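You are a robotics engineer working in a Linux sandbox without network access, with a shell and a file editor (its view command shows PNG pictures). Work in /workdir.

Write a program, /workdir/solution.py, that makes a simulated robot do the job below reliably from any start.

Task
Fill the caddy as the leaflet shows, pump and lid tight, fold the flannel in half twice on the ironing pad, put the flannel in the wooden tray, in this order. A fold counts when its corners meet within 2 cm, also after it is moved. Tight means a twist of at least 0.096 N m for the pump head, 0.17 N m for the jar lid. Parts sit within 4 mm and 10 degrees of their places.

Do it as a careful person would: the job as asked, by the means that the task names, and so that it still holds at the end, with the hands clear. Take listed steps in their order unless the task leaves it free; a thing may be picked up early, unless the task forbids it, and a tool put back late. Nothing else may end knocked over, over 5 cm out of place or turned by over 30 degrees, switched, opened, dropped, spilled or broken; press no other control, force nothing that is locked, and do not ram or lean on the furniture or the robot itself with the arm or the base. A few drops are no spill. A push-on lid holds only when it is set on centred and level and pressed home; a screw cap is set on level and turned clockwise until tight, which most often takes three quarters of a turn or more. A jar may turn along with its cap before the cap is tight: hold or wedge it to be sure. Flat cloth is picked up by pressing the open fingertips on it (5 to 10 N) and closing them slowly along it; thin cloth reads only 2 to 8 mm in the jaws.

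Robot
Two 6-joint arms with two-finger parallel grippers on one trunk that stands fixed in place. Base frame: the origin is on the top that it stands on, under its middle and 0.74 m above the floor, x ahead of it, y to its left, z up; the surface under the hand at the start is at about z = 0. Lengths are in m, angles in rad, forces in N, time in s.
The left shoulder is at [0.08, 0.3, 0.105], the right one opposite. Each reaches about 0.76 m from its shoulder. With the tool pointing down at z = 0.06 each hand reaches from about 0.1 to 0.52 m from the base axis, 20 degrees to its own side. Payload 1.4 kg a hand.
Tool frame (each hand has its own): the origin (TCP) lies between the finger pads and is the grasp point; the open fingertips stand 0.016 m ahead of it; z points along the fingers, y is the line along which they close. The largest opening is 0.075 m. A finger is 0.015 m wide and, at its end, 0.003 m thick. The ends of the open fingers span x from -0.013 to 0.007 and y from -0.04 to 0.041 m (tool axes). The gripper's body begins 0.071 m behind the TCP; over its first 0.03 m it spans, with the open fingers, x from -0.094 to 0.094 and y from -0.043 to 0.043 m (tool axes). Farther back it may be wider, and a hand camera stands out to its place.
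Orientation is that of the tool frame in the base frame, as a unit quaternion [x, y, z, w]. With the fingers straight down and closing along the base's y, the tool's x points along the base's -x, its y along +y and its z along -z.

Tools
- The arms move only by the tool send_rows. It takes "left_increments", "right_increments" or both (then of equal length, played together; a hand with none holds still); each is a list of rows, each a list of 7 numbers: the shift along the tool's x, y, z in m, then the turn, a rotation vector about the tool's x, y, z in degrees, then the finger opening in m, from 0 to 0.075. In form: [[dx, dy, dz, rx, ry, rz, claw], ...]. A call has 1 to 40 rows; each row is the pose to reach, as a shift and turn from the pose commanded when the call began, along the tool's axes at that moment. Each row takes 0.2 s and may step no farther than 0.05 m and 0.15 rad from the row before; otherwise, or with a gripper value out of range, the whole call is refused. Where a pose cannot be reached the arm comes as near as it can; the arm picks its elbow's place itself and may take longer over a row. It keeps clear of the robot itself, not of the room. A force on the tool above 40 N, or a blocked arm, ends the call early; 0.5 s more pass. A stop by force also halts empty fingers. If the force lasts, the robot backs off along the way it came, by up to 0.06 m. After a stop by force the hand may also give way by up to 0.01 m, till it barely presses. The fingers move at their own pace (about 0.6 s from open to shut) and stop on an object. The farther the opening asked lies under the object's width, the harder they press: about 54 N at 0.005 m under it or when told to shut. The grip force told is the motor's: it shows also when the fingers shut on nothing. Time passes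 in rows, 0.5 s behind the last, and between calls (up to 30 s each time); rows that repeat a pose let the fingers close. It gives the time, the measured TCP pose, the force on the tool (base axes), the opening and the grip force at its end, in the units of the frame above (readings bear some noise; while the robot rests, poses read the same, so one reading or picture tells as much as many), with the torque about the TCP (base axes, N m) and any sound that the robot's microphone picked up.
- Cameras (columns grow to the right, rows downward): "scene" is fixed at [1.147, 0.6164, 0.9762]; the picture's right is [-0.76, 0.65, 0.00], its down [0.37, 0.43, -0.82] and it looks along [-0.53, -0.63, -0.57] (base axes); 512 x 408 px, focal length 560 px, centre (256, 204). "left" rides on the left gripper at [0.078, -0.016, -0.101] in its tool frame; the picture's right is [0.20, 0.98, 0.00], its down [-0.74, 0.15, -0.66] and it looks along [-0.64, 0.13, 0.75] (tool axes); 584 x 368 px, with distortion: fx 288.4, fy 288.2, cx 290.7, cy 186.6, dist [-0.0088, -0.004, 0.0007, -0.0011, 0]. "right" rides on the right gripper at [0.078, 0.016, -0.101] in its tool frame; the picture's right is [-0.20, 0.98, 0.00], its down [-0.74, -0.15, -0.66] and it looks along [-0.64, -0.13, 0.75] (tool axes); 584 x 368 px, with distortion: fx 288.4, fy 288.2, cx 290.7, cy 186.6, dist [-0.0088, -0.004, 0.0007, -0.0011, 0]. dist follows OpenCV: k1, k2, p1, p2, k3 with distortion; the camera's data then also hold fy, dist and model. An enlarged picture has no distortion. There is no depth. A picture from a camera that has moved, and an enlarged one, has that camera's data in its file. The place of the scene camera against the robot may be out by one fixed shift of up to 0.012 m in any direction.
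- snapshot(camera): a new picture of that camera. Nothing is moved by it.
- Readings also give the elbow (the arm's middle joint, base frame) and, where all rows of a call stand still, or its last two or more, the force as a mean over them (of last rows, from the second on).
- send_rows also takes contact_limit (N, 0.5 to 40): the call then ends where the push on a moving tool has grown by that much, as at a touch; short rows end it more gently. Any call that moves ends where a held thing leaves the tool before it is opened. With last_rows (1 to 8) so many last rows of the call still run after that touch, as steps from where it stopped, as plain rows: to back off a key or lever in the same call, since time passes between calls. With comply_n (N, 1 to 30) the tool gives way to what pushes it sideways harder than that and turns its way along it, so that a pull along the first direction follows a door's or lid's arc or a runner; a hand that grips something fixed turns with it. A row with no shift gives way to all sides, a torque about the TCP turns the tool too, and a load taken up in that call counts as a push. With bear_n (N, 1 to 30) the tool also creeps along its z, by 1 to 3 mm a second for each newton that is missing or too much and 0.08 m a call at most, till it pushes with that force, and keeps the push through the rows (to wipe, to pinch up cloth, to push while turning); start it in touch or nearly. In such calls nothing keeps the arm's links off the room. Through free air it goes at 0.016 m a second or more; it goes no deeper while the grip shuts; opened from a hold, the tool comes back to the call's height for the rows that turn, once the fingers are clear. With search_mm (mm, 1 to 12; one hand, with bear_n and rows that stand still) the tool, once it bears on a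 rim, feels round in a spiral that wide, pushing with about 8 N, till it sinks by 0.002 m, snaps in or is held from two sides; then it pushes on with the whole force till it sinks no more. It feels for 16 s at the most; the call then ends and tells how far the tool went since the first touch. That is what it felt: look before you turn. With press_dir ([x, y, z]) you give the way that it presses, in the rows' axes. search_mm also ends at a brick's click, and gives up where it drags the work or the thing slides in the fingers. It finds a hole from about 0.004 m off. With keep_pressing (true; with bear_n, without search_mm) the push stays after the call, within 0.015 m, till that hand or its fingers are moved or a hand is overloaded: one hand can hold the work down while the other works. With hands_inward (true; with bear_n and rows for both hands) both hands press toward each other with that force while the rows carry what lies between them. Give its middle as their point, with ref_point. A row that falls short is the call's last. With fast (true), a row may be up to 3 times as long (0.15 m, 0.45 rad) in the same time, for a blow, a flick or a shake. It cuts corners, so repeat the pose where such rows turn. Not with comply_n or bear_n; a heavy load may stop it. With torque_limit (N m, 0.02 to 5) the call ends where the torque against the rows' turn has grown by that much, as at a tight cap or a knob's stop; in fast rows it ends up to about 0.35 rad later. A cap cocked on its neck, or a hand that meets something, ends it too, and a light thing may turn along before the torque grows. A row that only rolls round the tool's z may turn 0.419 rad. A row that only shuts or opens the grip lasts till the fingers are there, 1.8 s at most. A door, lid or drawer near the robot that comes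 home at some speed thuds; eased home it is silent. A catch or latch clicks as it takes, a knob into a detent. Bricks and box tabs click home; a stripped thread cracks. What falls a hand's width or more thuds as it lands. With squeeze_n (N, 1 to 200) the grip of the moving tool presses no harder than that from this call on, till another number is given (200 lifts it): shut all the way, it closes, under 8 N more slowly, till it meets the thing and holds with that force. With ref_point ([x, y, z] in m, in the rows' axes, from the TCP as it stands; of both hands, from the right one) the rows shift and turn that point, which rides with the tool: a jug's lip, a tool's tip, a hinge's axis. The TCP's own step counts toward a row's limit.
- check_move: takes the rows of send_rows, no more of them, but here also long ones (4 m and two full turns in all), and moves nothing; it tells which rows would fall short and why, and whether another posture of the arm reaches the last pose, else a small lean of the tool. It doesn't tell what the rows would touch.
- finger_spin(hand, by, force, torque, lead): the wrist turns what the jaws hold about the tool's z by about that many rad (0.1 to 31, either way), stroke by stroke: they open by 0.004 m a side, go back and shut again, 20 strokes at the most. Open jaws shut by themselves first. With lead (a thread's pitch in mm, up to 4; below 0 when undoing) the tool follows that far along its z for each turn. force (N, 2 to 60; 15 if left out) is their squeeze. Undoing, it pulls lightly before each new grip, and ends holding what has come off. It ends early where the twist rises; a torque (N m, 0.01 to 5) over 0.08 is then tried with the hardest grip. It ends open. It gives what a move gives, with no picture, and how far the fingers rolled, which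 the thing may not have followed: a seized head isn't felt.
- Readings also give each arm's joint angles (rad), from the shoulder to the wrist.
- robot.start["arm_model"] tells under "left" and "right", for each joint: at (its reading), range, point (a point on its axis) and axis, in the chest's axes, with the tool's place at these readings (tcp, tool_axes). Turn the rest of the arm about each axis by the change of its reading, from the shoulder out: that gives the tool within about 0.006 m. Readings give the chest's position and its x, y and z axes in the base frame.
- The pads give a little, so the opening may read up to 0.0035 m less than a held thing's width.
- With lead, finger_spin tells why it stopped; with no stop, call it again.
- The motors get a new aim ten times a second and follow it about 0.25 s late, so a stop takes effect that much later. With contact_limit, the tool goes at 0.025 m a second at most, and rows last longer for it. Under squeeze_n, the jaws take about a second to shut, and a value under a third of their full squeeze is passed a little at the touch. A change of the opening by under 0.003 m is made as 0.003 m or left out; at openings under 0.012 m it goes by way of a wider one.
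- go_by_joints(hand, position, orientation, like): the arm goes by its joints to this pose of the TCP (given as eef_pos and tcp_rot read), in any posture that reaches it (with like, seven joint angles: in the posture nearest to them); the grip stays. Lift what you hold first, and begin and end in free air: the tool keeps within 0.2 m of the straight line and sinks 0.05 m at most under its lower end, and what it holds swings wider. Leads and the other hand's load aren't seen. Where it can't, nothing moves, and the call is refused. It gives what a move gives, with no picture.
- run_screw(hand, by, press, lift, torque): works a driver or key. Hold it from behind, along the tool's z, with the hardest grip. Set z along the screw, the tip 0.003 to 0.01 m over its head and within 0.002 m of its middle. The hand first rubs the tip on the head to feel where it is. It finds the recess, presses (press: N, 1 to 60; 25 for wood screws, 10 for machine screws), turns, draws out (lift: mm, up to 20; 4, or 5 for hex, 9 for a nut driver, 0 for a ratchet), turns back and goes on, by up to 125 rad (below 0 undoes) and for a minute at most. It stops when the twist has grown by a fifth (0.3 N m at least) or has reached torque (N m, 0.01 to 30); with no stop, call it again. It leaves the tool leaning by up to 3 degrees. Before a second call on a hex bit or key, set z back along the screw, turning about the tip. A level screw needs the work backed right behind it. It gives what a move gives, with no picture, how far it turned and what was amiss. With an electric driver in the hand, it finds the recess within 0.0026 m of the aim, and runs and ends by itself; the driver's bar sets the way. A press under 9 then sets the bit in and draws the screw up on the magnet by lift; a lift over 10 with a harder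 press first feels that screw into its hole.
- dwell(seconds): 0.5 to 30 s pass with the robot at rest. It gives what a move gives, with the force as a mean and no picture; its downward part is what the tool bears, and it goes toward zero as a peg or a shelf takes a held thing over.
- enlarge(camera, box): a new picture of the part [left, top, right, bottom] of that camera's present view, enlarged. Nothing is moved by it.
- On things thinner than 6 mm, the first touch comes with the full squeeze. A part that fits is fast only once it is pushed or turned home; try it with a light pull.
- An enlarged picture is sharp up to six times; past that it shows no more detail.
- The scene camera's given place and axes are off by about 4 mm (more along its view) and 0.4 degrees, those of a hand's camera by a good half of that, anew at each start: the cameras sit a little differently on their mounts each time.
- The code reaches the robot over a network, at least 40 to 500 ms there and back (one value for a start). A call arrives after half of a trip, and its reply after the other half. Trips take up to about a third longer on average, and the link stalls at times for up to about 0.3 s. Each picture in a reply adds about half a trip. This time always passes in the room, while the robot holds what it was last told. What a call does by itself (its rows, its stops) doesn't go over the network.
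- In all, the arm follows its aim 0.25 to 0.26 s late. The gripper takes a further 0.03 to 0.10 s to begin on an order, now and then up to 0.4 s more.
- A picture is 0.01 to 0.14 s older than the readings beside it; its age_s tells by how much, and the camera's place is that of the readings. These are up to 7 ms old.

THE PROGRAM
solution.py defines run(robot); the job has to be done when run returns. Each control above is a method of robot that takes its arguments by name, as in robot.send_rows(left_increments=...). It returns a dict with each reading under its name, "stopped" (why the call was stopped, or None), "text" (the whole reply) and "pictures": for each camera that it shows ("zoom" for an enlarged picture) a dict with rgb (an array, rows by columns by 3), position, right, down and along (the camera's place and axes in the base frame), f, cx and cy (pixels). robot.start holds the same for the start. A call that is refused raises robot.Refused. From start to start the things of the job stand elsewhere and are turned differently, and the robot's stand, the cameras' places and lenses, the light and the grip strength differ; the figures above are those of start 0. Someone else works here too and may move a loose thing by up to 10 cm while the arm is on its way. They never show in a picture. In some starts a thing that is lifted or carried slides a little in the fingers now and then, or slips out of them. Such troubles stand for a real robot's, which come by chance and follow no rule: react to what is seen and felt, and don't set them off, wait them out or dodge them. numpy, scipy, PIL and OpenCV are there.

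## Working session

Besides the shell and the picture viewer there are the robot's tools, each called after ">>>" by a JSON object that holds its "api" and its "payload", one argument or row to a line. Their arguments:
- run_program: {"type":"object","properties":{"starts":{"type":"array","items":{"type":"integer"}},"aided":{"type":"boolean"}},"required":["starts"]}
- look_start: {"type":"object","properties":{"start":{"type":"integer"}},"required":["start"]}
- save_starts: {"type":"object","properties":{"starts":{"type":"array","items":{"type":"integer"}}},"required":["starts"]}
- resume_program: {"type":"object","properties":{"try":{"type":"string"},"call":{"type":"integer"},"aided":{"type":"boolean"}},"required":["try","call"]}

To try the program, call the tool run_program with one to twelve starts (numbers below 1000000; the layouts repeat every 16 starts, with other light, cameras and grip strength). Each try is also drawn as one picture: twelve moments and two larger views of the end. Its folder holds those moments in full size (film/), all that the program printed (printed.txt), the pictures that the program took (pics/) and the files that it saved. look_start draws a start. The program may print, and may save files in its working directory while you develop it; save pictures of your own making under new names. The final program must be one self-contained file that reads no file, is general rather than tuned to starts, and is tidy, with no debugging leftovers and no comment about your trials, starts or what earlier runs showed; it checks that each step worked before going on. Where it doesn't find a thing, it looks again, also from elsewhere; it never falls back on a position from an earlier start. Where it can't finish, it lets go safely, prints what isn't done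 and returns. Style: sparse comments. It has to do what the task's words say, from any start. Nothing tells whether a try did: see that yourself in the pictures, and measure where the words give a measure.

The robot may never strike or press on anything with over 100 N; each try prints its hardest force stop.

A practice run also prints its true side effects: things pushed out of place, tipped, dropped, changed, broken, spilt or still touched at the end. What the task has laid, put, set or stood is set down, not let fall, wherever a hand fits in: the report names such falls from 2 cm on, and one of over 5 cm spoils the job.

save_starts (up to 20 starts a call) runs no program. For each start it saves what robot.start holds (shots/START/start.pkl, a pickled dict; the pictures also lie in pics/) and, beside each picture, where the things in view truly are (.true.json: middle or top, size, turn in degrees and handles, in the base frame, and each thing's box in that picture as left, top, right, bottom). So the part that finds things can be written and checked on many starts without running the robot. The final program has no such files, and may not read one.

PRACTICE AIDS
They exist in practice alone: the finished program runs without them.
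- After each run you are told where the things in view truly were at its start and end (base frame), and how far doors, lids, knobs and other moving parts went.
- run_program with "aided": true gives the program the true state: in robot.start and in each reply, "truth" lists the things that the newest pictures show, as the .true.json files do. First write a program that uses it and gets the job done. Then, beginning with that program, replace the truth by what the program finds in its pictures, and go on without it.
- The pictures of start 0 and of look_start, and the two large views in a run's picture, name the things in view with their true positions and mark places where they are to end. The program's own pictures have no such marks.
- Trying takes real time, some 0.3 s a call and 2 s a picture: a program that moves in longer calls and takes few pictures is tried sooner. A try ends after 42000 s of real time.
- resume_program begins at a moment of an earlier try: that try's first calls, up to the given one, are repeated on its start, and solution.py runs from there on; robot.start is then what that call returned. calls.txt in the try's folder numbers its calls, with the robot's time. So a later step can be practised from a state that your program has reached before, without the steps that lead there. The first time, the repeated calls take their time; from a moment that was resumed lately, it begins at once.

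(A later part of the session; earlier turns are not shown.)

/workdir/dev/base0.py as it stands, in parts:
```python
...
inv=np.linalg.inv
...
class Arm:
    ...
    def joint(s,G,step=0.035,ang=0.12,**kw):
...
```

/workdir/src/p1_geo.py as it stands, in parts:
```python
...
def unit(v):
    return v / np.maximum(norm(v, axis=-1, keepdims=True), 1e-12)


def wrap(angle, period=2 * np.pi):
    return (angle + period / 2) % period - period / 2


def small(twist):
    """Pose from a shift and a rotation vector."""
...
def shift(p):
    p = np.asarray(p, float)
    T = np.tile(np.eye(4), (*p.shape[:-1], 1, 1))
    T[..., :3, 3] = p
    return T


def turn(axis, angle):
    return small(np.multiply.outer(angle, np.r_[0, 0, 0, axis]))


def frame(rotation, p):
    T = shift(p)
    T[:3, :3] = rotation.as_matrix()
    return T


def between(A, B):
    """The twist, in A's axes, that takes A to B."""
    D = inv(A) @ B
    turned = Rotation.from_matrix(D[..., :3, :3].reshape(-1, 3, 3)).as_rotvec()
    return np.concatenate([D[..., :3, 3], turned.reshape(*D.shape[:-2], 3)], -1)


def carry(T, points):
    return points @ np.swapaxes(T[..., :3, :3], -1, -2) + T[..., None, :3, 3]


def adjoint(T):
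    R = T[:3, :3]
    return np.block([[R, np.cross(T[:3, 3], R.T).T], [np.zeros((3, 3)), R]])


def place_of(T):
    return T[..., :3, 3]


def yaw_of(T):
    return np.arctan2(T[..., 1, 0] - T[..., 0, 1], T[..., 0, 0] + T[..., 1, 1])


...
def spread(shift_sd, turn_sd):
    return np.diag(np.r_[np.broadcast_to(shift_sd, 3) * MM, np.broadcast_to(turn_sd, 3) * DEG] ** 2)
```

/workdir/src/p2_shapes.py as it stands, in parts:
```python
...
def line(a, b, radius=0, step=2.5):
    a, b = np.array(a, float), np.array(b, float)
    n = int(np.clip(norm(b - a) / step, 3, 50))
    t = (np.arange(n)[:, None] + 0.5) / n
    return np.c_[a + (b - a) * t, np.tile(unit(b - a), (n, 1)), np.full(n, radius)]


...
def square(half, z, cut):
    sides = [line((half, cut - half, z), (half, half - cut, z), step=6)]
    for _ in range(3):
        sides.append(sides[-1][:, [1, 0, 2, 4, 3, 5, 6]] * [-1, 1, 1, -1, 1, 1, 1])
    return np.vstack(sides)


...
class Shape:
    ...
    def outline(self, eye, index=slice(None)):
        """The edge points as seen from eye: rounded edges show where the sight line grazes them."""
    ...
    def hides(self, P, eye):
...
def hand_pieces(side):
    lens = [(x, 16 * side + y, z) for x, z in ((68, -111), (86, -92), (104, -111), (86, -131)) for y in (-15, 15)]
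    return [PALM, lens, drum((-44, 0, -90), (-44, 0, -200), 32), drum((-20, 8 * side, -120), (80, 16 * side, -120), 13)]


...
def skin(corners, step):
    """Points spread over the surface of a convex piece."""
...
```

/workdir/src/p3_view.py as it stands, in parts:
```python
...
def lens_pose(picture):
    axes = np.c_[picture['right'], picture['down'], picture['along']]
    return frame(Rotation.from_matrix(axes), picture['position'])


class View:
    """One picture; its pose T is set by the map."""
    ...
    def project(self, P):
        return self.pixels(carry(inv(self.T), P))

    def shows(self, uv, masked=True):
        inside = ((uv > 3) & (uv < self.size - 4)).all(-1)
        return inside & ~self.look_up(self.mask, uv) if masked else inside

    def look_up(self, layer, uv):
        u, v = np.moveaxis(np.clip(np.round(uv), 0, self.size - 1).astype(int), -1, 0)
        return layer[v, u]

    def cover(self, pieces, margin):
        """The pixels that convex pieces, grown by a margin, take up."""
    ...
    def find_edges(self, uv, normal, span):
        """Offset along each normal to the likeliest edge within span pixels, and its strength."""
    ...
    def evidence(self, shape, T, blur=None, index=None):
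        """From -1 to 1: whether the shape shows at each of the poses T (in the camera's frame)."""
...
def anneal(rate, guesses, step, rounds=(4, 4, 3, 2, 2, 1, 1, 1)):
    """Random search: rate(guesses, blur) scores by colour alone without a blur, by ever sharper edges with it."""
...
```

```bash
cd /workdir/src; cat > p4_map.py <<'E'
# ---------------------------------------------------------------- the map

ON_TABLE = spread((15, 15, 0.03), (0.02, 0.02, 6))


class Map:
    """Poses of things and cameras and the errors of the arms, with one covariance for all."""

    def __init__(self):
        self.value, self.slot, self.parent, self.arms = {}, {}, {}, {}
        self.cov = np.zeros((0, 0))
        self.things = []

    def set(self, name, value, cov, parent=None):
        if name not in self.slot:
            self.slot[name] = slice(len(self.cov), len(self.cov) + 6)
            self.cov = np.pad(self.cov, (0, 6))
        at = self.slot[name]
        self.cov[at, :] = self.cov[:, at] = 0
        self.cov[at, at] = cov
        self.value[name], self.parent[name] = value, parent
        if name in SHAPES and name not in self.things:
            self.things.append(name)

    def put(self, name, T, cov, parent=None):
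        self.set(name, inv(self[parent]) @ T if parent else T, cov, parent)

    def loosen(self, name, cov):
        self.cov[self.slot[name], self.slot[name]] += cov

    def state(self):
        return dict(self.value), self.cov.copy()

    def restore(self, state):
        self.value, self.cov = dict(state[0]), state[1].copy()

    def locate(self, name):
        """The pose in the room, and how it moves with the unknowns."""
        if name is None:
            return np.eye(4), np.zeros((6, len(self.cov)))
        if name in self.arms:
            return self.arms[name].locate()
        T, J = self.locate(self.parent[name])
        T = T @ self.value[name]
        J[:, self.slot[name]] += adjoint(T)
        return T, J

    def __getitem__(self, name):
        return self.locate(name)[0]

    def doubt(self, name):
        """Covariance of a pose in its own axes."""
        T, J = self.locate(name)
        J = adjoint(inv(T)) @ J
        return J @ self.cov @ J.T

    def aim(self, view):
        view.T = self[view.camera]
        view.mask[:] = False
        for arm in self.arms.values():
            if view.camera == arm.lens:
                view.mask |= view.cover(arm.pieces(own=True), 1.5 * MM + 2 * self.cov[self.slot[arm.lens]][2].max() ** 0.5)
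            else:
                view.mask |= view.cover(arm.pieces(), 2 * MM + 1.5 * np.trace(self.doubt(arm.name)[:3, :3]) ** 0.5)

    def in_sight(self, view):
        """Per thing, the edge points that nothing hides."""
        poses = {name: self[name] for name in self.things}
        eye, seen = place_of(view.T), {}
        for name, T in poses.items():
            P = carry(T, SHAPES[name].outline(place_of(inv(T) @ view.T)))
            index = np.flatnonzero(view.shows(view.project(P)))
            for other, To in poses.items():
                if len(index):
                    back = inv(To)
                    index = index[~SHAPES[other].hides(carry(back, P[index]), carry(back, eye[None])[0])]
            if len(index) >= 6:
                seen[name] = index
        return seen

    def models(self, view):
        for name, index in view.seen.items():
            yield (name, SHAPES[name], index) + self.locate(name)
        for arm in self.arms.values():
            if view.camera == arm.lens and not arm.gripping:
                J = arm.locate()[1]
                for T in arm.fingers(self[arm.name], arm.width):
                    yield 'fingers', FINGER_EDGES, slice(None), T, J

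    def fit(self, views, delta=None):
        """Iterated Kalman update on the edges in the views; notes in each how well the things match."""
        prior, information = dict(self.value), inv(self.cov)
        delta = np.zeros(len(self.cov)) if delta is None else delta
        for step, width in enumerate((1, 1, 0.7, 0.5, 0.3, 0.15, 0, 0, None)):
            for name, value in prior.items():
                change = delta[self.slot[name]]
                self.value[name] = value + change if value.ndim == 1 else value @ small(change)
            if width is None:
                break
            H, b = information.copy(), -information @ delta
            for view in views:
                if step in (0, 4):
                    self.aim(view)
                    view.seen = self.in_sight(view)
                view.T, lens = self.locate(view.camera)
                view.match = {}
                for name, shape, index, T, J in self.models(view):
                    P = carry(T, shape.outline(place_of(inv(T) @ view.T), index))
                    probes = np.stack([0 * P + X, 0 * P + Y, 0 * P + Z, shape.tangents[index] @ T[:3, :3].T])
                    uv = view.project(P)
                    slopes = (view.project(P + 1e-5 * probes) - uv) / 1e-5
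                    normal = unit(slopes[3])[:, ::-1] * [-1, 1]
                    G = (slopes[:3] * normal).sum(-1).T
                    A, J = np.c_[G, np.cross(P, G)], J - lens
                    unsure = np.sqrt(((A @ (J @ self.cov @ J.T)) * A).sum(1).mean())
                    span = int(2.5 + width * min(2 + 2.5 * unsure, 7))
                    offset, strength = view.find_edges(uv, normal, span)
                    noise = np.hypot(0.6, 0.2 * MM * norm(G, axis=1))
                    weight = strength / (1 + (2.5 * offset / (noise * span)) ** 2) ** 1.5 / (2 * noise) ** 2
                    H += J.T @ ((A.T * weight) @ A) @ J
                    b += J.T @ (A.T @ (weight * offset))
                    view.match[name] = (abs(offset) < 1.5 * noise) * np.minimum(2 * strength, 1)
            delta = delta + np.linalg.solve(H, b)
        self.cov = inv(H)
        self.cov = (self.cov + self.cov.T) / 2
        for view in views:
            view.T = self[view.camera]

    def align(self, view):
        """A first guess for fit, when the camera's pose is too uncertain for it."""
        self.aim(view)
        T, J = self.locate(view.camera)
        J = adjoint(inv(T)) @ J
        cov = J @ self.cov @ J.T + spread(0.5, 0.1)
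        seen = {name: index[::max(1, len(index) // 25)] for name, index in self.in_sight(view).items()
                if self.parent[name] not in self.arms}

        def rate(twists, blur):
            back = inv(T @ small(twists))
            merit = sum(view.evidence(SHAPES[name], back @ self[name], blur and blur + 1, index)
                        for name, index in seen.items())
            return merit - 0.01 * (twists @ inv(cov) * twists).sum(1)

        def step(twists, scale):
            return twists + 0.35 * scale * RANDOM.multivariate_normal(np.zeros(6), cov, len(twists))

        twist = anneal(rate, RANDOM.multivariate_normal(np.zeros(6), 1.5 * cov, 3000), step)[0]
        return self.cov @ J.T @ inv(cov) @ twist

    def search(self, name, views, guesses, scatter):
        """The pose near the guesses at which the views show the thing best, and its merit."""
        shape = SHAPES[name]
        index = slice(None, None, max(1, len(shape.points) // 70))
        scatter = np.array(scatter) * ([1] * 5 + [shape.period > 0])

        def rate(T, blur):
            return sum(view.evidence(shape, inv(view.T) @ T, blur, index) for view in views)

        def step(T, scale):
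            twists = RANDOM.normal(size=(len(T), 6)) * scatter * scale * RANDOM.uniform(0.2, 1, (len(T), 1))
            twists[::8, 5] += (shape.period > 0) * (scale > 0.4) * RANDOM.integers(4, size=len(T[::8])) * np.pi / 2
            return T @ small(twists)

        return anneal(rate, guesses, step)

    def search_table(self, name, views, middle, reach):
        n, shape = 20000, SHAPES[name]
        guesses = shift(middle * [1, 1, 0] + RANDOM.uniform(-reach, reach, (n, 3)) * [1, 1, 0])
        guesses = guesses @ turn(Z, RANDOM.uniform(0, shape.period, n))
        step = 5 * MM + 0.12 * shape.size
        return self.search(name, views, guesses, (step, step, 0, 0, 0, step / shape.size))


E
cat > p5_arm.py <<'E'
# ---------------------------------------------------------------- the arms

FINGER_SKIN = np.vstack([skin(piece, step) for piece, step in zip(FINGER, (4, 8, 16))])
FINGER_SLACK = np.interp(FINGER_SKIN[:, 2], (-0.06, 0), (3 * MM, 0))
LINK_SKINS = [(joint, skin(piece, 28)) for joint, piece in LINKS[2:]]


class Arm:
    """Kinematics with the learnt errors of the readings, and moves given as true tool poses."""

    AXES = (Z, Y, Y, Y, X, Z)

    def __init__(self, robot, name, world):
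        self.robot, self.name, self.world, self.lens = robot, name, world, name + ' lens'
        self.claw, self.gripping, self.T = 0.075, False, None
        self.measure(robot.start['arm_model'][name], np.array(robot.start['chest position']))
        side = 1 if name == 'right' else -1
        self.body = [np.array(piece) * MM for piece in hand_pieces(side)]
        self.body_skin = np.vstack([skin(piece, 14) for piece in hand_pieces(side)])
        world.arms[name] = self
        world.set(name + ' base', turn(Y, -1.2 * DEG), spread((8, 6, 5), (0.4, 0.3, 0.4)))
        world.set(name + ' offsets', np.zeros(6), np.diag((np.array([0.8, 0.8, 1.8, 2.5, 2.5, 2.8]) * DEG) ** 2))
        world.set(name + ' sag', np.array([0, 0.07, 0, 0.5, 0.08, 0]) * DEG,
                  np.diag((np.array([0.01, 0.03, 0.1, 0.2, 0.15, 0.01]) * DEG) ** 2))
        world.set(name + ' play', np.eye(4), spread(0.6, 0.12))
        self.take(robot.start)
        self.mount = inv(self.reading) @ lens_pose(robot.start['pictures'][name])
        world.set(self.lens, self.mount, spread((2, 2, 3), 0.2), name)

    def measure(self, model, chest):
        used = [0, 1, 3, 4, 5, 6]
        point, axis = np.array(model['point'])[used] + chest, np.array(model['axis'])[used]
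        tool = frame(Rotation.from_matrix(np.array(model['tool_axes']).T), np.array(model['tcp']) + chest)
        self.foot = np.r_[point[0, :2], point[1, 2]]
        self.lengths = (norm(point[1] - self.foot), norm(point[2] - point[1]), norm(point[3] - point[2]),
                        norm(np.cross(point[4] - point[3], axis[4])))
        self.wrist = carry(inv(tool), point[3:4])[0] * [1, 0, 1] + self.lengths[3] * Z
        self.wrist = carry(inv(tool), point[4:5] + axis[4] * ((point[3] - point[4]) @ axis[4]))[0] * [1, 0, 1]
        q = self.solve(tool)
        sign = np.sign([F[:3, :3] @ a @ b for F, a, b in zip(self.frames(q), self.AXES, axis)])
        reach = np.array(model['range'])[used] - np.array(model['at'])[used, None]
        self.limits = np.sort(q[:, None] + sign[:, None] * reach)
        self.limits[2, 0] = 0.12

    def frames(self, q):
        out, upper, fore, link = self.lengths
        steps = self.foot, out * X, upper * Z, fore * Z, link * Z, 0 * Z
        T, frames = np.eye(4), []
        for step, axis, angle in zip(steps, self.AXES, np.moveaxis(q, -1, 0)):
            T = T @ shift(step) @ turn(axis, angle)
            frames.append(T)
        return frames + [T @ shift(-self.wrist)]

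    def solve(self, T):
        out, upper, fore, link = self.lengths
        W = place_of(T @ shift(self.wrist)) - self.foot
        bearing = np.arctan2(W[..., 1], W[..., 0])
        R = turn(Z, -bearing) @ T
        lean = np.arctan2(R[..., 0, 2], R[..., 2, 2]) % (2 * np.pi)
        r = np.hypot(W[..., 0], W[..., 1]) - out - link * np.sin(lean)
        h = W[..., 2] - link * np.cos(lean)
        elbow = np.arccos(np.clip((r * r + h * h - upper ** 2 - fore ** 2) / (2 * upper * fore), -1, 1))
        shoulder = np.arctan2(r, h) - np.arctan2(fore * np.sin(elbow), upper + fore * np.cos(elbow))
        return np.stack([bearing, shoulder, elbow, lean - shoulder - elbow, -np.arcsin(np.clip(R[..., 1, 2], -1, 1)),
                         np.arctan2(R[..., 1, 0], R[..., 1, 1])], -1)

    @staticmethod
    def load(q):
        """Rough torque of the arm's weight at each joint."""
        a, b, c = np.moveaxis(np.cumsum(q[..., 1:4], -1), -1, 0)
        wrist = np.sin(c) * (1.1 + 0.55 * np.cos(q[..., 4]))
        elbow = wrist + 5.1 * np.sin(b)
        return np.stack([0 * a, elbow + 8.3 * np.sin(a), elbow, wrist, -0.55 * np.cos(c) * np.sin(q[..., 4]), 0 * a], -1)

    def bend(self, q):
        return self.world.value[self.name + ' offsets'] + self.world.value[self.name + ' sag'] * self.load(q)

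    def true_frames(self, q):
        return [self.world.value[self.name + ' base'] @ F for F in self.frames(q + self.bend(q))]

    def locate(self):
        value, slot = self.world.value, self.world.slot
        frames = self.true_frames(self.q)
        T = frames[-1] @ value[self.name + ' play']
        screws = np.array([adjoint(F)[:, 3:] @ axis for F, axis in zip(frames, self.AXES)]).T
        J = np.zeros((6, len(self.world.cov)))
        for part, block in (('base', adjoint(value[self.name + ' base'])), ('offsets', screws),
                            ('sag', screws * self.load(self.q)), ('play', adjoint(T))):
            J[:, slot[self.name + ' ' + part]] = block
        return T, J

    @property
    def pose(self):
        return self.locate()[0]

    def joints(self, T):
        """The joint readings that put the tool truly at T, and how far they keep from their limits."""
        value = self.world.value
        true = self.solve(inv(value[self.name + ' base']) @ T @ inv(value[self.name + ' play']))
        q = true - self.bend(true - self.bend(true))
        room = np.minimum(q - self.limits[:, 0], self.limits[:, 1] - q).min(-1)
        return q, np.minimum(room, true[..., 2] - self.limits[2, 0])

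    @staticmethod
    def fingers(T, width):
        return [T @ np.diag([1, side, 1, 1]) @ shift(width / 2 * Y) for side in (1, -1)]

    def pieces(self, own=False):
        T = self.pose
        pieces = [carry(F, np.array(piece) * MM) for F in self.fingers(T, self.width) for piece in FINGER]
        if own:
            return pieces + [carry(T, self.body[0])]
        frames = self.true_frames(self.q)
        return pieces + [carry(T, piece) for piece in self.body] + [carry(frames[j], piece * MM) for j, piece in LINKS]

    def take(self, reply):
        self.reply = reply
        self.width = reply[self.name + '_gripper_width']
        self.force = np.array(reply[self.name + '_wrist_force'])
        self.read(frame(Rotation.from_quat(reply[self.name + '_tcp_rot']), reply[self.name + '_eef_pos']))

    def read(self, reading):
        self.reading, q = reading, self.solve(reading)
        if hasattr(self, 'q'):
            moved = np.minimum(abs(q - self.q).max() / 0.3, 1)
            self.world.loosen(self.name + ' play', moved * spread(0.5, 0.1))
        self.q = q

    def rows(self, path):
        steps = between(self.reading, self.frames(self.joints(path)[0])[-1])
        return np.c_[steps[:, :3], steps[:, 3:] / DEG, np.full(len(steps), self.claw)].tolist()

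    def follow(self, path, **options):
        """Sends the poses as rows; tells whether all of them ran."""
        for first in range(0, len(path), 40):
            rows = self.rows(np.array(path[first:first + 40]))
            reply = self.robot.send_rows(**{self.name + '_increments': rows}, **options)
            self.take(reply)
            if reply['stopped']:
                return False
        return True


def glide(A, B, step=0.035, angle=0.11):
    """Poses on the straight way from A to B, easing in and out."""
    twist = between(A, B)
    need = max(norm(twist[:3]) / step, norm(twist[3:]) / angle)
    n = int(np.ceil(need)) + (2 if need > 1 else need == 0)
    pace = np.minimum(np.minimum(np.arange(1, n + 1), np.arange(n, 0, -1)) / 2.5, 1)
    return A @ small(np.outer(np.cumsum(pace) / pace.sum(), twist))


E
cd ..; cat > dev/lib.py <<'E'
import glob,pickle,json,time,sys,os
exec(''.join(open(f).read() for f in sorted(glob.glob('/workdir/src/p*.py'))))
exec(open('/workdir/dev/devutil.py').read())
E
cat > dev/devutil.py <<'E'
import pickle,time
np.set_printoptions(precision=4,suppress=True,linewidth=200)
NAMES={'dispenser bottle':'bottle','hand cream jar':'jar','tealight holder':'holder','red tealight':'tealight','amber glass shade':'shade','soap dish':'dish','slatted soap rest':'rest','honey soap':'soap','jar lid':'lid','bamboo caddy':'caddy','pump block':'block','ironing pad':'pad','wooden tray':'tray','caddy leaflet':'leaflet'}
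def truth_poses(things):
    P={}
    for t in things:
        n=NAMES.get(t['name'])
        if n:
            c=t.get('centre',t.get('top'));P[n]=shift([c[0],c[1],0])@turn(Z,np.radians(t['yaw']-(90 if n in('caddy','leaflet') else 0)))
        if n=='block': P['pump']=shift([c[0],c[1],0.054])@turn(Z,np.radians(t['yaw']-90))
    return P
def draw(w,view,sc=1.5,mask=True):
    im=cv2.resize(view.rgb[:,:,::-1],None,fx=sc,fy=sc,interpolation=cv2.INTER_CUBIC)
    im=(255*(im/255.)**0.8).astype(np.uint8)
    if mask:
        cs=cv2.findContours(view.mask.astype(np.uint8),cv2.RETR_LIST,cv2.CHAIN_APPROX_NONE)[0]
        cv2.drawContours(im,[((c+0.5)*sc).astype(np.int32) for c in cs],-1,(255,255,0),1)
    if not hasattr(view,'seen'): view.seen=w.in_sight(view)
    for name,shape,index,T,J in w.models(view):
        uv=view.project(carry(T,shape.outline(place_of(inv(T)@view.T),index)))
        m=getattr(view,'match',{}).get(name);m=np.ones(len(uv)) if m is None or len(m)!=len(uv) else m
        for u,k in zip(uv,m): cv2.circle(im,tuple((((u+0.5)*sc-0.5)*8).round().astype(int)),7,(0,255,0) if k>0.5 else (255,0,255),-1,cv2.LINE_AA,3)
    return im
def sheet(ims,cols):
    h=max(i.shape[0] for i in ims);w=max(i.shape[1] for i in ims);rows=-(-len(ims)//cols)
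    S=np.zeros((rows*h,cols*w,3),np.uint8)
    for k,i in enumerate(ims): S[k//cols*h:k//cols*h+i.shape[0],k%cols*w:k%cols*w+i.shape[1]]=i
    return S
class Fake:
    def __init__(s,start): s.start=start
E
cat > dev/t1.py <<'E'
exec(open('/workdir/dev/lib.py').read())
ims=[]
for f in sorted(glob.glob('runs/007_*/data.pkl')):
    D=pickle.load(open(f,'rb'));st=int(f.split('start')[1].split('/')[0]);s=D['start'];t0=time.time()
    w=Map();w.set('scene',lens_pose(s['pictures']['scene']),spread(8,0.4))
    R=Arm(Fake(s),'right',w);L=Arm(Fake(s),'left',w)
    if st==17:
        for a in (R,L): print(a.lengths,a.wrist,a.limits.T,a.q,between(a.reading,a.frames(a.q)[-1]))
    P=truth_poses(json.load(open(f'shots/{st%16}/pics/000_scene.true.json'))['things'])
    vs=[View(s['pictures']['scene'],'scene')]+[View(D[k],'scene') for k in ('parts','pad','tray')]
    for v in vs: w.aim(v)
    out=[]
    for n in P:
        if n=='pump': continue
        big=n in('caddy','pad','tray','leaflet')
        T,m=w.search_table(n,vs[:1] if big else vs[:2],np.array([.25,-.3,0]) if big else place_of(P['caddy'])+[.1,0,0],0.65 if big else .35)
        w.set(n,T,ON_TABLE);e=norm(place_of(T)-place_of(P[n]))*1000;a=wrap(yaw_of(T)-yaw_of(P[n]),SHAPES[n].period or 1e-9)/DEG
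        out.append(f'{n} {m:.2f}'+(f' !{e:.0f},{a:.0f}' if e>25 or abs(a)>8 else ''))
    print(st,round(time.time()-t0,1),out)
E
python3 dev/t1.py
```

```text
(np.float64(0.020003999600079987), np.float64(0.264064689044181), np.float64(0.2522131836363833), np.float64(0.07400273463324443)) [-0.044   0.     -0.1663] [[-2.5831 -1.536   0.12   -1.2959 -1.5359 -2.0596]
 [ 3.0194  2.0594  2.8144  1.7759  1.5359  2.0594]] [-1.3725  0.3076  1.3989  1.4343 -0.0039 -1.3665] [-0.  0.  0.  0. -0. -0.]
(np.float64(0.020000999975001255), np.float64(0.26400049242378315), np.float64(0.2521950435674738), np.float64(0.07396727277245055)) [-0.044   0.     -0.1664] [[-3.0194 -1.5359  0.12   -1.2956 -1.536  -2.0595]
 [ 2.5831  2.0595  2.814   1.7762  1.5358  2.0595]] [-0.0076  0.455   1.029   1.6816  0.0042 -0.0076] [ 0. -0.  0.  0. -0.  0.]
17 5.6 ['bottle 1.31', 'jar 1.73', 'holder 1.87', 'tealight 1.95', 'shade 1.18 !158,0', 'dish 2.08', 'rest 1.83', 'soap 1.17 !352,-19', 'lid 2.47', 'pad 0.76 !374,-5', 'tray 1.34', 'caddy 0.78', 'leaflet 0.87 !627,99', 'block 1.50']
18 5.3 ['bottle -0.28 !362,-0', 'jar 1.56', 'holder 1.79', 'tealight -0.05 !438,0', 'shade 1.36 !181,-0', 'dish 2.15', 'rest 1.69', 'soap 1.28 !250,-4', 'lid 2.18', 'pad 0.90 !27,-0', 'tray 0.57 !630,8', 'caddy 1.04', 'block 1.68 !92,-42', 'leaflet 0.62 !752,179']
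20 5.5 ['bottle 1.29', 'jar 1.85', 'holder 2.14', 'tealight 2.24', 'shade 1.89', 'dish 2.31', 'rest 1.69', 'soap 1.15 !254,-20', 'lid 2.40', 'pad 1.01', 'tray 1.36', 'caddy 0.71', 'leaflet 0.49 !542,173', 'block 1.62']
22 5.3 ['bottle 1.21', 'jar 1.73', 'holder 1.96', 'tealight 2.08', 'shade 1.89', 'dish 2.28', 'rest 1.82', 'soap 1.15 !267,-11', 'lid 2.48', 'pad 1.11', 'tray 1.41', 'caddy 0.88', 'block 1.59', 'leaflet 0.55 !894,60']
25 5.8 ['bottle 1.08', 'jar 1.83', 'holder 2.03', 'tealight 2.37', 'shade 1.09 !103,-0', 'dish 2.17', 'rest 1.76', 'soap 1.23 !301,24', 'lid 2.53', 'pad 0.62 !387,-4', 'tray 1.41', 'caddy 0.97', 'leaflet 0.65 !127,180', 'block 1.45']
26 6.0 ['bottle 0.14 !317,0', 'jar 0.88 !171,0', 'holder 1.98', 'tealight 1.69', 'shade 1.84', 'dish 1.94', 'rest 1.54', 'soap 1.22 !301,2', 'lid 1.93', 'pad 0.93', 'tray 1.33', 'caddy 0.98', 'leaflet 0.55 !347,114', 'block 1.72']
28 5.4 ['bottle 0.14 !369,-0', 'jar 1.63', 'holder 2.01', 'tealight 1.40', 'shade 2.09', 'dish 2.16', 'rest 1.46', 'soap 1.14 !268,6', 'lid 2.13', 'pad 1.03', 'tray 1.31', 'leaflet 0.82 !643,-180', 'caddy 0.89', 'block 1.34 !13,-20']
30 6.1 ['bottle 1.24', 'jar 1.64', 'holder 2.04', 'tealight 1.78', 'shade 1.90', 'dish 2.34', 'rest 1.82', 'soap 1.07 !291,-6', 'lid 2.31', 'pad 0.51 !464,-3', 'tray 1.42 !30,2', 'caddy 0.84 !27,-178', 'block 1.19', 'leaflet 0.28 !306,180']
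31 5.9 ['bottle 1.23', 'jar 1.73', 'holder 1.79', 'tealight 1.93', 'shade 1.06 !114,0', 'dish 2.20', 'rest 2.00', 'soap 1.24 !301,-14', 'lid 2.32', 'pad 0.55 !315,-1', 'tray 1.23', 'leaflet 1.11 !556,89', 'caddy 0.88', 'block 1.60']
```

```bash
cd /workdir; cat > dev/t2.py <<'E'
exec(open('/workdir/dev/lib.py').read())
ims=[];C={};M={};CW={};keep={}
for f in sorted(glob.glob('runs/007_*/data.pkl')):
    D=pickle.load(open(f,'rb'));st=int(f.split('start')[1].split('/')[0]);s=D['start'];t0=time.time()
    w=Map();w.set('scene',lens_pose(s['pictures']['scene']),spread(8,0.4))
    R=Arm(Fake(s),'right',w);L=Arm(Fake(s),'left',w)
    P=truth_poses(json.load(open(f'shots/{st%16}/pics/000_scene.true.json'))['things'])
    for n in P: w.set(n,P[n],spread((1,1,.03),(.02,.02,1)) if n!='pump' else spread(1,(.02,.02,3)))
    vs=[View(D[k],'scene') for k in ('parts','pad','tray')]+[View(s['pictures']['scene'],'scene')]
    w.fit(vs,w.align(vs[0]));t1=time.time()
    v=View(s['pictures']['right'],'right lens');w.fit([v],w.align(v));t2=time.time();w.aim(vs[3]);w.aim(vs[0])
    print(st,round(t1-t0,1),round(t2-t1,1),'wrist',{n:round(m.mean(),2).item() for n,m in v.match.items()},(between(R.reading,R.pose)*[1e3,1e3,1e3,57,57,57]).round(1))
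    for n in P:
        for vv,cc in ((vs[{'pad':1,'tray':2,'leaflet':3}.get(n,0)],C),(v,CW)):
            uv=vv.project(carry(w[n],SHAPES[n].patches));ok=vv.shows(uv)
            if ok.sum()>10 and n in vv.match:
                cc.setdefault(n,[]).append(np.median(vv.look_up(vv.image,uv[ok]),0))
                if cc is C: M.setdefault(n,[]).append(vv.match[n].mean())
    if st in(18,22,30): ims+=[draw(w,x,1) for x in (vs[3],vs[2],v)]
    keep[st]={n:w[n] for n in P}
for n in C:
    c=np.array(C[n]);l=c.mean(1,keepdims=True);cw=np.array(CW.get(n,[[0,0,0]]))
    print(n,(np.exp(c.mean(0))-40).round(),'l sd',l.std().round(2),'c sd',(c-l).std(0).round(2),'wrist',(np.exp(cw.mean(0))-40).round(),np.array(M[n]).round(2))
cv2.imwrite('dev/v.png',sheet(ims,3))
E
python3 dev/t2.py
```

```text
17 2.2 0.9 wrist {'jar': 0.5099999904632568, 'pad': 0.6000000238418579, 'caddy': 0.7599999904632568, 'block': 0.949999988079071, 'fingers': 0.3700000047683716} [-17.5  21.    3.9  -6.8   1.4   3.1]
18 2.4 1.5 wrist {'bottle': 0.7099999785423279, 'jar': 0.12999999523162842, 'holder': 0.4000000059604645, 'tealight': 0.6000000238418579, 'dish': 0.27000001072883606, 'rest': 0.10000000149011612, 'soap': 0.0, 'lid': 0.05999999865889549, 'pad': 0.7699999809265137, 'caddy': 0.3499999940395355, 'block': 0.23000000417232513, 'pump': 0.3100000023841858, 'leaflet': 0.0, 'fingers': 1.0} [ 24.2   7.4 -15.5  -1.4  -1.3   3.2]
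20 2.1 1.3 wrist {'bottle': 0.0, 'holder': 0.7200000286102295, 'dish': 0.7300000190734863, 'rest': 0.9200000166893005, 'pad': 0.6899999976158142, 'caddy': 0.9100000262260437, 'leaflet': 1.0, 'block': 0.9800000190734863, 'pump': 0.7300000190734863, 'fingers': 1.0} [ 3.1 -2.2  2.1 -0.3 -1.4 -0.4]
22 2.3 1.5 wrist {'bottle': 0.0, 'jar': 0.4099999964237213, 'holder': 0.5, 'tealight': 0.2800000011920929, 'dish': 0.9200000166893005, 'rest': 0.3100000023841858, 'pad': 0.5099999904632568, 'caddy': 0.8999999761581421, 'block': 0.7699999809265137, 'pump': 0.5699999928474426, 'leaflet': 0.5799999833106995, 'fingers': 1.0} [-11.   18.5   5.   -5.5   0.2   0.8]
25 2.0 1.0 wrist {'jar': 0.4300000071525574, 'holder': 0.6100000143051147, 'tealight': 0.4099999964237213, 'dish': 0.9300000071525574, 'soap': 0.5199999809265137, 'lid': 0.5099999904632568, 'pad': 0.6700000166893005, 'caddy': 0.8999999761581421, 'leaflet': 0.0, 'block': 0.8500000238418579, 'pump': 0.550000011920929, 'fingers': 1.0} [ 0.7 -7.4  6.1 -1.  -4.1  4.1]
26 2.0 1.1 wrist {'jar': 0.47999998927116394, 'holder': 0.3799999952316284, 'pad': 0.3799999952316284, 'caddy': 0.9399999976158142, 'leaflet': 0.3400000035762787, 'block': 0.8799999952316284, 'pump': 1.0, 'fingers': 1.0} [-5.3  2.9  5.8 -2.8 -2.9  0.7]
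28 2.3 1.1 wrist {'jar': 0.6000000238418579, 'rest': 0.9200000166893005, 'pad': 0.6899999976158142, 'leaflet': 0.2800000011920929, 'caddy': 0.8899999856948853, 'block': 0.8299999833106995, 'fingers': 0.8999999761581421} [ 3.7 -7.   2.2  0.4 -0.6 -1.1]
30 2.0 1.6 wrist {'jar': 0.49000000953674316, 'holder': 0.5799999833106995, 'tealight': 0.3100000023841858, 'dish': 0.41999998688697815, 'rest': 1.0, 'soap': 0.07000000029802322, 'lid': 1.0, 'pad': 0.7200000286102295, 'caddy': 0.8999999761581421, 'block': 0.9100000262260437, 'pump': 0.6800000071525574, 'fingers': 1.0} [-1.6  6.1  4.1 -2.2  0.1  1.7]
31 2.3 1.0 wrist {'jar': 0.7900000214576721, 'pad': 0.5699999928474426, 'leaflet': 0.18000000715255737, 'caddy': 0.8999999761581421, 'block': 0.7300000190734863, 'fingers': 1.0} [-7.1 10.2  4.4 -3.2 -1.4 -0.7]
bottle [ 71. 110.  86.] l sd 0.08 c sd [0.04 0.01 0.03] wrist [-39. -39. -39.] [0.73 0.83 0.74 0.86 0.7  0.84 0.71 0.81 0.87]
jar [238. 233. 217.] l sd 0.08 c sd [0.02 0.01 0.02] wrist [151. 141. 127.] [0.69 0.69 0.7  0.72 0.64 0.67 0.67 0.72 0.69]
holder [184. 110.  77.] l sd 0.11 c sd [0.03 0.01 0.03] wrist [120.  96.  73.] [0.82 0.71 0.84 0.83 0.83 0.82 0.61 0.88 0.82]
tealight [203.  79.  67.] l sd 0.08 c sd [0.04 0.04 0.03] wrist [223. 138. 124.] [0.85 0.46 0.72 0.69 0.84 0.65 0.67 0.78 0.8 ]
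shade [140. 112.  75.] l sd 0.12 c sd [0.1  0.01 0.11] wrist [-39. -39. -39.] [0.7  0.74 0.76 0.83 0.75 0.8  0.7  0.8  0.81]
dish [105. 102.  99.] l sd 0.08 c sd [0.03 0.01 0.03] wrist [111.  85.  75.] [0.81 0.81 0.74 0.74 0.77 0.91 0.65 0.82 0.87]
rest [112.  73.  48.] l sd 0.06 c sd [0.02 0.01 0.02] wrist [-39. -39. -39.] [0.94 0.97 0.97 0.99 0.98 0.95 0.94 1.   0.96]
soap [250. 238. 164.] l sd 0.04 c sd [0.04 0.01 0.04] wrist [-39. -39. -39.] [1.   0.75 0.95 0.92 0.92 0.74 0.81 0.75 0.75]
lid [60. 57. 55.] l sd 0.07 c sd [0.03 0.   0.02] wrist [-39. -39. -39.] [0.93 0.77 0.83 0.87 0.9  0.8  0.64 0.79 0.89]
pad [211. 201. 185.] l sd 0.05 c sd [0.02 0.01 0.02] wrist [-39. -39. -39.] [0.63 0.56 0.75 0.65 0.68 0.68 0.74 0.56 0.72]
tray [151. 102.  58.] l sd 0.07 c sd [0.03 0.01 0.03] wrist [-39. -39. -39.] [0.71 0.88 0.78 0.9  0.8  0.66 0.71 0.76]
caddy [207. 171. 106.] l sd 0.09 c sd [0.03 0.01 0.03] wrist [203. 172. 117.] [0.95 0.97 0.91 0.9  0.95 0.95 0.93 0.95 0.97]
leaflet [223. 215. 204.] l sd 0.04 c sd [0.02 0.   0.02] wrist [-39. -39. -39.] [0.52 0.52 0.67 0.58 0.63 0.83 0.65 0.72]
block [137. 103.  61.] l sd 0.08 c sd [0.05 0.02 0.04] wrist [102.  67.  35.] [0.82 0.99 0.86 0.98 0.86 0.97 0.92 0.86 0.92]
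pump [71. 65. 60.] l sd 0.39 c sd [0.04 0.01 0.03] wrist [72. 60. 41.] [0.72 0.84 0.8  0.79 0.76 0.76 0.85 0.66 0.81]
```

View /workdir/dev/v.png

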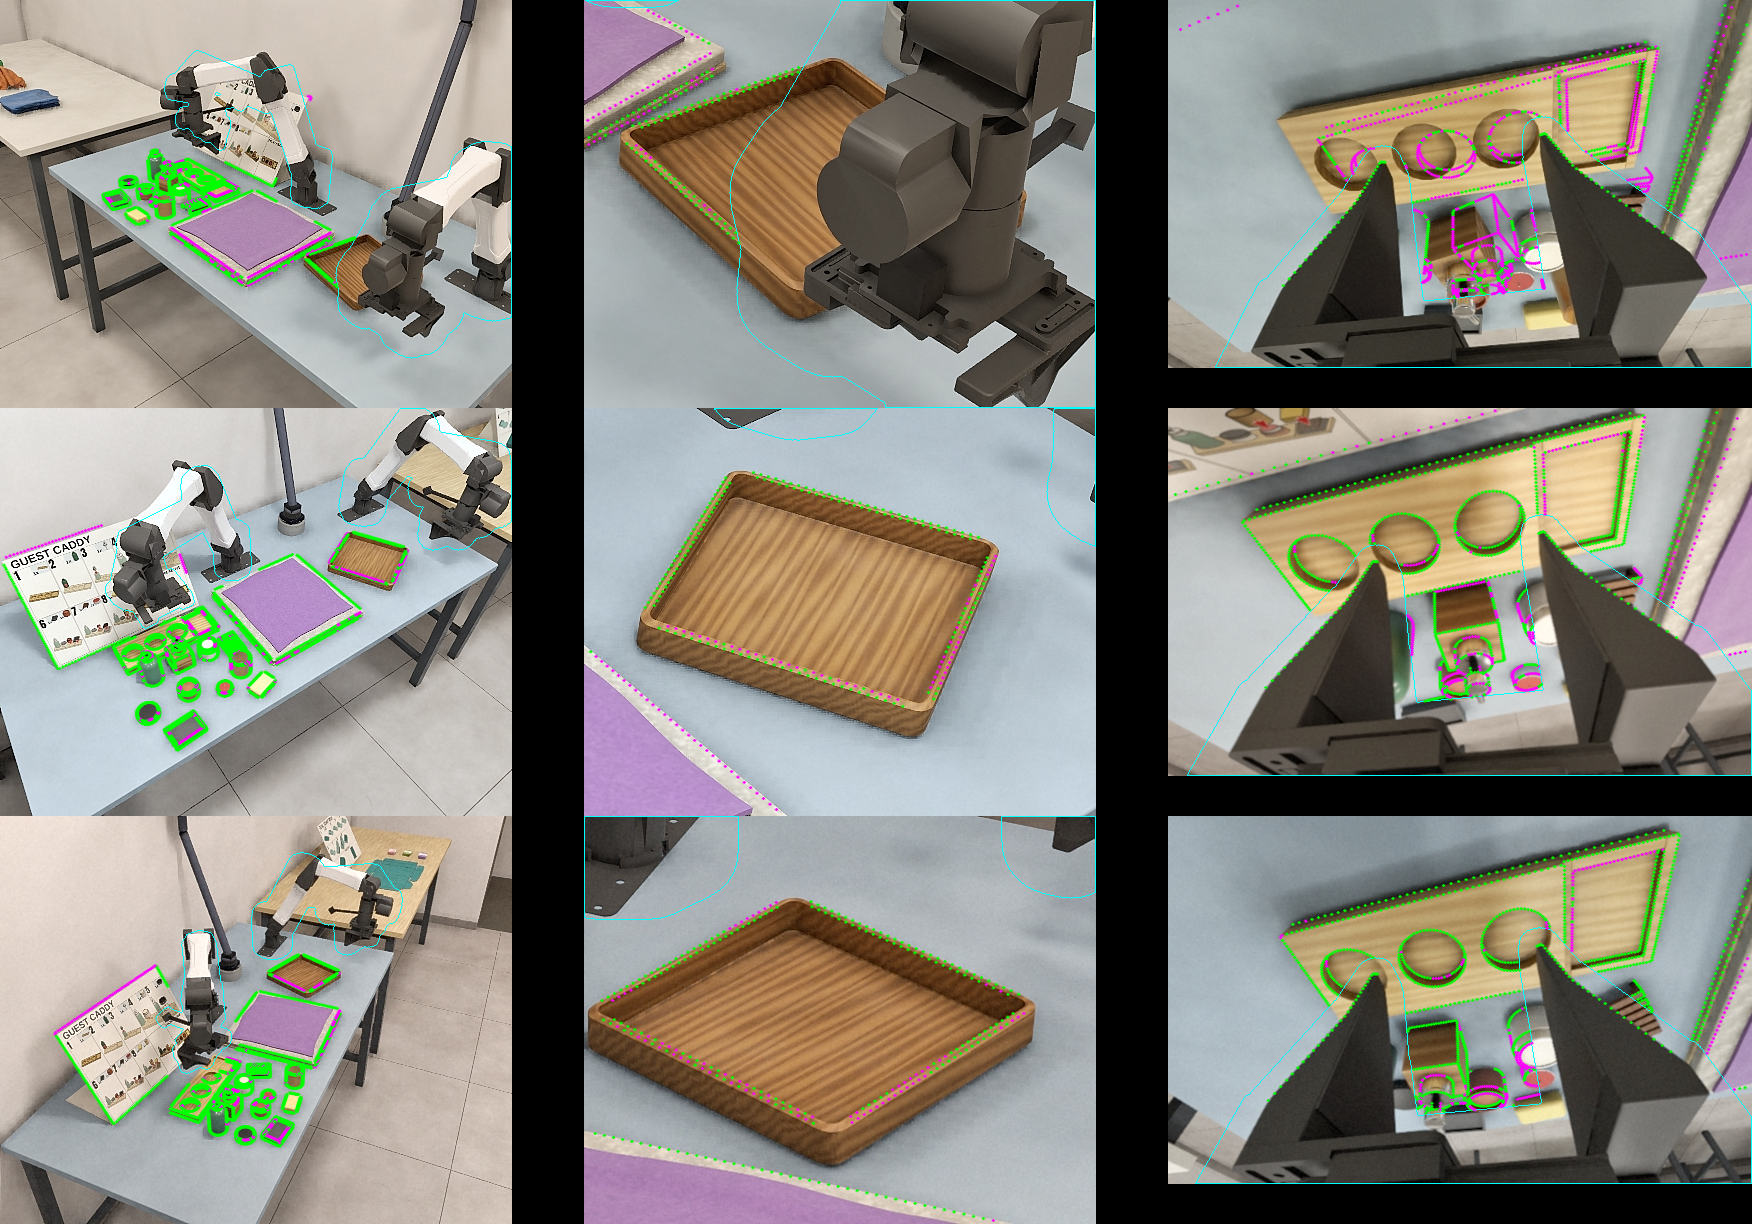

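```bash
cd /workdir; cat > dev/t3.py <<'E'
exec(open('/workdir/dev/lib.py').read())
from scipy import ndimage
data=[]
for f in sorted(glob.glob('runs/007_*/data.pkl')):
    D=pickle.load(open(f,'rb'));st=int(f.split('start')[1].split('/')[0]);s=D['start']
    w=Map();w.set('scene',lens_pose(s['pictures']['scene']),spread(8,0.4))
    R=Arm(Fake(s),'right',w);L=Arm(Fake(s),'left',w)
    P=truth_poses(json.load(open(f'shots/{st%16}/pics/000_scene.true.json'))['things'])
    for n in P:
        if n not in('pad','tray','leaflet'): w.set(n,P[n],spread((.4,.4,.03),(.02,.02,1)) if n!='pump' else spread(1,(.02,.02,3)))
    vs=[View(D[k],'scene') for k in ('parts','pad','tray')]+[View(s['pictures']['scene'],'scene')]
    w.fit(vs,w.align(vs[0]));data.append((P,vs))
def grad(v,T,E):
    Pn=carry(T,E[:,:3]*MM);uv=v.project(Pn);t=unit(v.project(Pn+E[:,3:6]@T[:3,:3].T*1e-4)-uv);n=t[:,::-1]*[-1,1]
    sm=lambda u:cv2.remap(v.image,u[None].astype(np.float32),None,cv2.INTER_LINEAR)[0]
    g=norm(sm(uv+n*.6)-sm(uv-n*.6),axis=1);return (g*v.shows(uv)).mean()
ims=[]
for name,k,hs,zs in (('tray',2,np.arange(92,125,.5),np.arange(-4,38,.5)),('pad',1,np.arange(150,183,.5),np.arange(-4,38,.5))):
    S=np.array([[np.mean([grad(vs[k],P[name],square(h,z,25)) for P,vs in data]) for h in hs] for z in zs])
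    pk=np.argwhere((S==ndimage.maximum_filter(S,5))&(S>0.45*S.max()));print(name,[(hs[j].item(),zs[i].item(),S[i,j].round(3).item()) for i,j in pk])
    ims.append(cv2.resize((S[::-1]/S.max()*255).astype(np.uint8),None,fx=6,fy=6)[...,None].repeat(3,2))
for xs,zs in ((np.arange(-100,-40,1.5),np.arange(240,290,1.5)),(np.arange(70,110,1.),np.arange(-10,20,1.))):
    S=np.array([[np.mean([grad(vs[3],P['leaflet'],line((x,-200,z),(x,200,z))) for P,vs in data]) for x in xs] for z in zs])
    i,j=np.unravel_index(S.argmax(),S.shape);print('leaflet',xs[j],zs[i],S.max())
    ims.append(cv2.resize((S[::-1]/S.max()*255).astype(np.uint8),None,fx=9,fy=9)[...,None].repeat(3,2))
cv2.imwrite('dev/v.png',sheet(ims,4))
E
python3 dev/t3.py
```

```text
tray [(101.0, -3.5, 0.125), (106.5, 1.0, 0.1979999989271164), (100.5, 7.0, 0.16899999976158142), (113.0, 7.5, 0.11500000208616257), (96.0, 10.5, 0.12600000202655792), (93.5, 12.0, 0.13199999928474426), (119.0, 12.5, 0.12999999523162842), (92.0, 15.0, 0.11699999868869781), (116.5, 15.0, 0.12800000607967377), (121.5, 15.0, 0.12399999797344208), (118.0, 17.5, 0.13500000536441803), (112.5, 18.5, 0.12099999934434891), (97.0, 19.0, 0.11800000071525574), (109.5, 21.5, 0.1589999943971634), (100.5, 22.0, 0.125), (112.5, 22.0, 0.14900000393390656), (110.0, 23.5, 0.1679999977350235), (106.0, 26.0, 0.23399999737739563), (107.5, 27.5, 0.2370000034570694), (101.5, 29.0, 0.25), (110.5, 30.0, 0.11299999803304672), (103.0, 31.0, 0.18799999356269836), (94.0, 37.5, 0.13199999928474426)]
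pad [(152.5, -4.0, 0.08500000089406967), (163.5, -0.5, 0.12300000339746475), (160.5, 2.5, 0.10499999672174454), (165.0, 7.0, 0.12800000607967377), (162.5, 7.5, 0.10400000214576721), (159.0, 11.0, 0.10199999809265137), (169.0, 14.5, 0.12999999523162842), (172.5, 19.5, 0.08799999952316284), (164.0, 20.0, 0.1889999955892563), (150.0, 37.5, 0.09600000083446503)]
leaflet -46.0 241.5 0.1909774
leaflet 95.0 3.0 0.27832645
```

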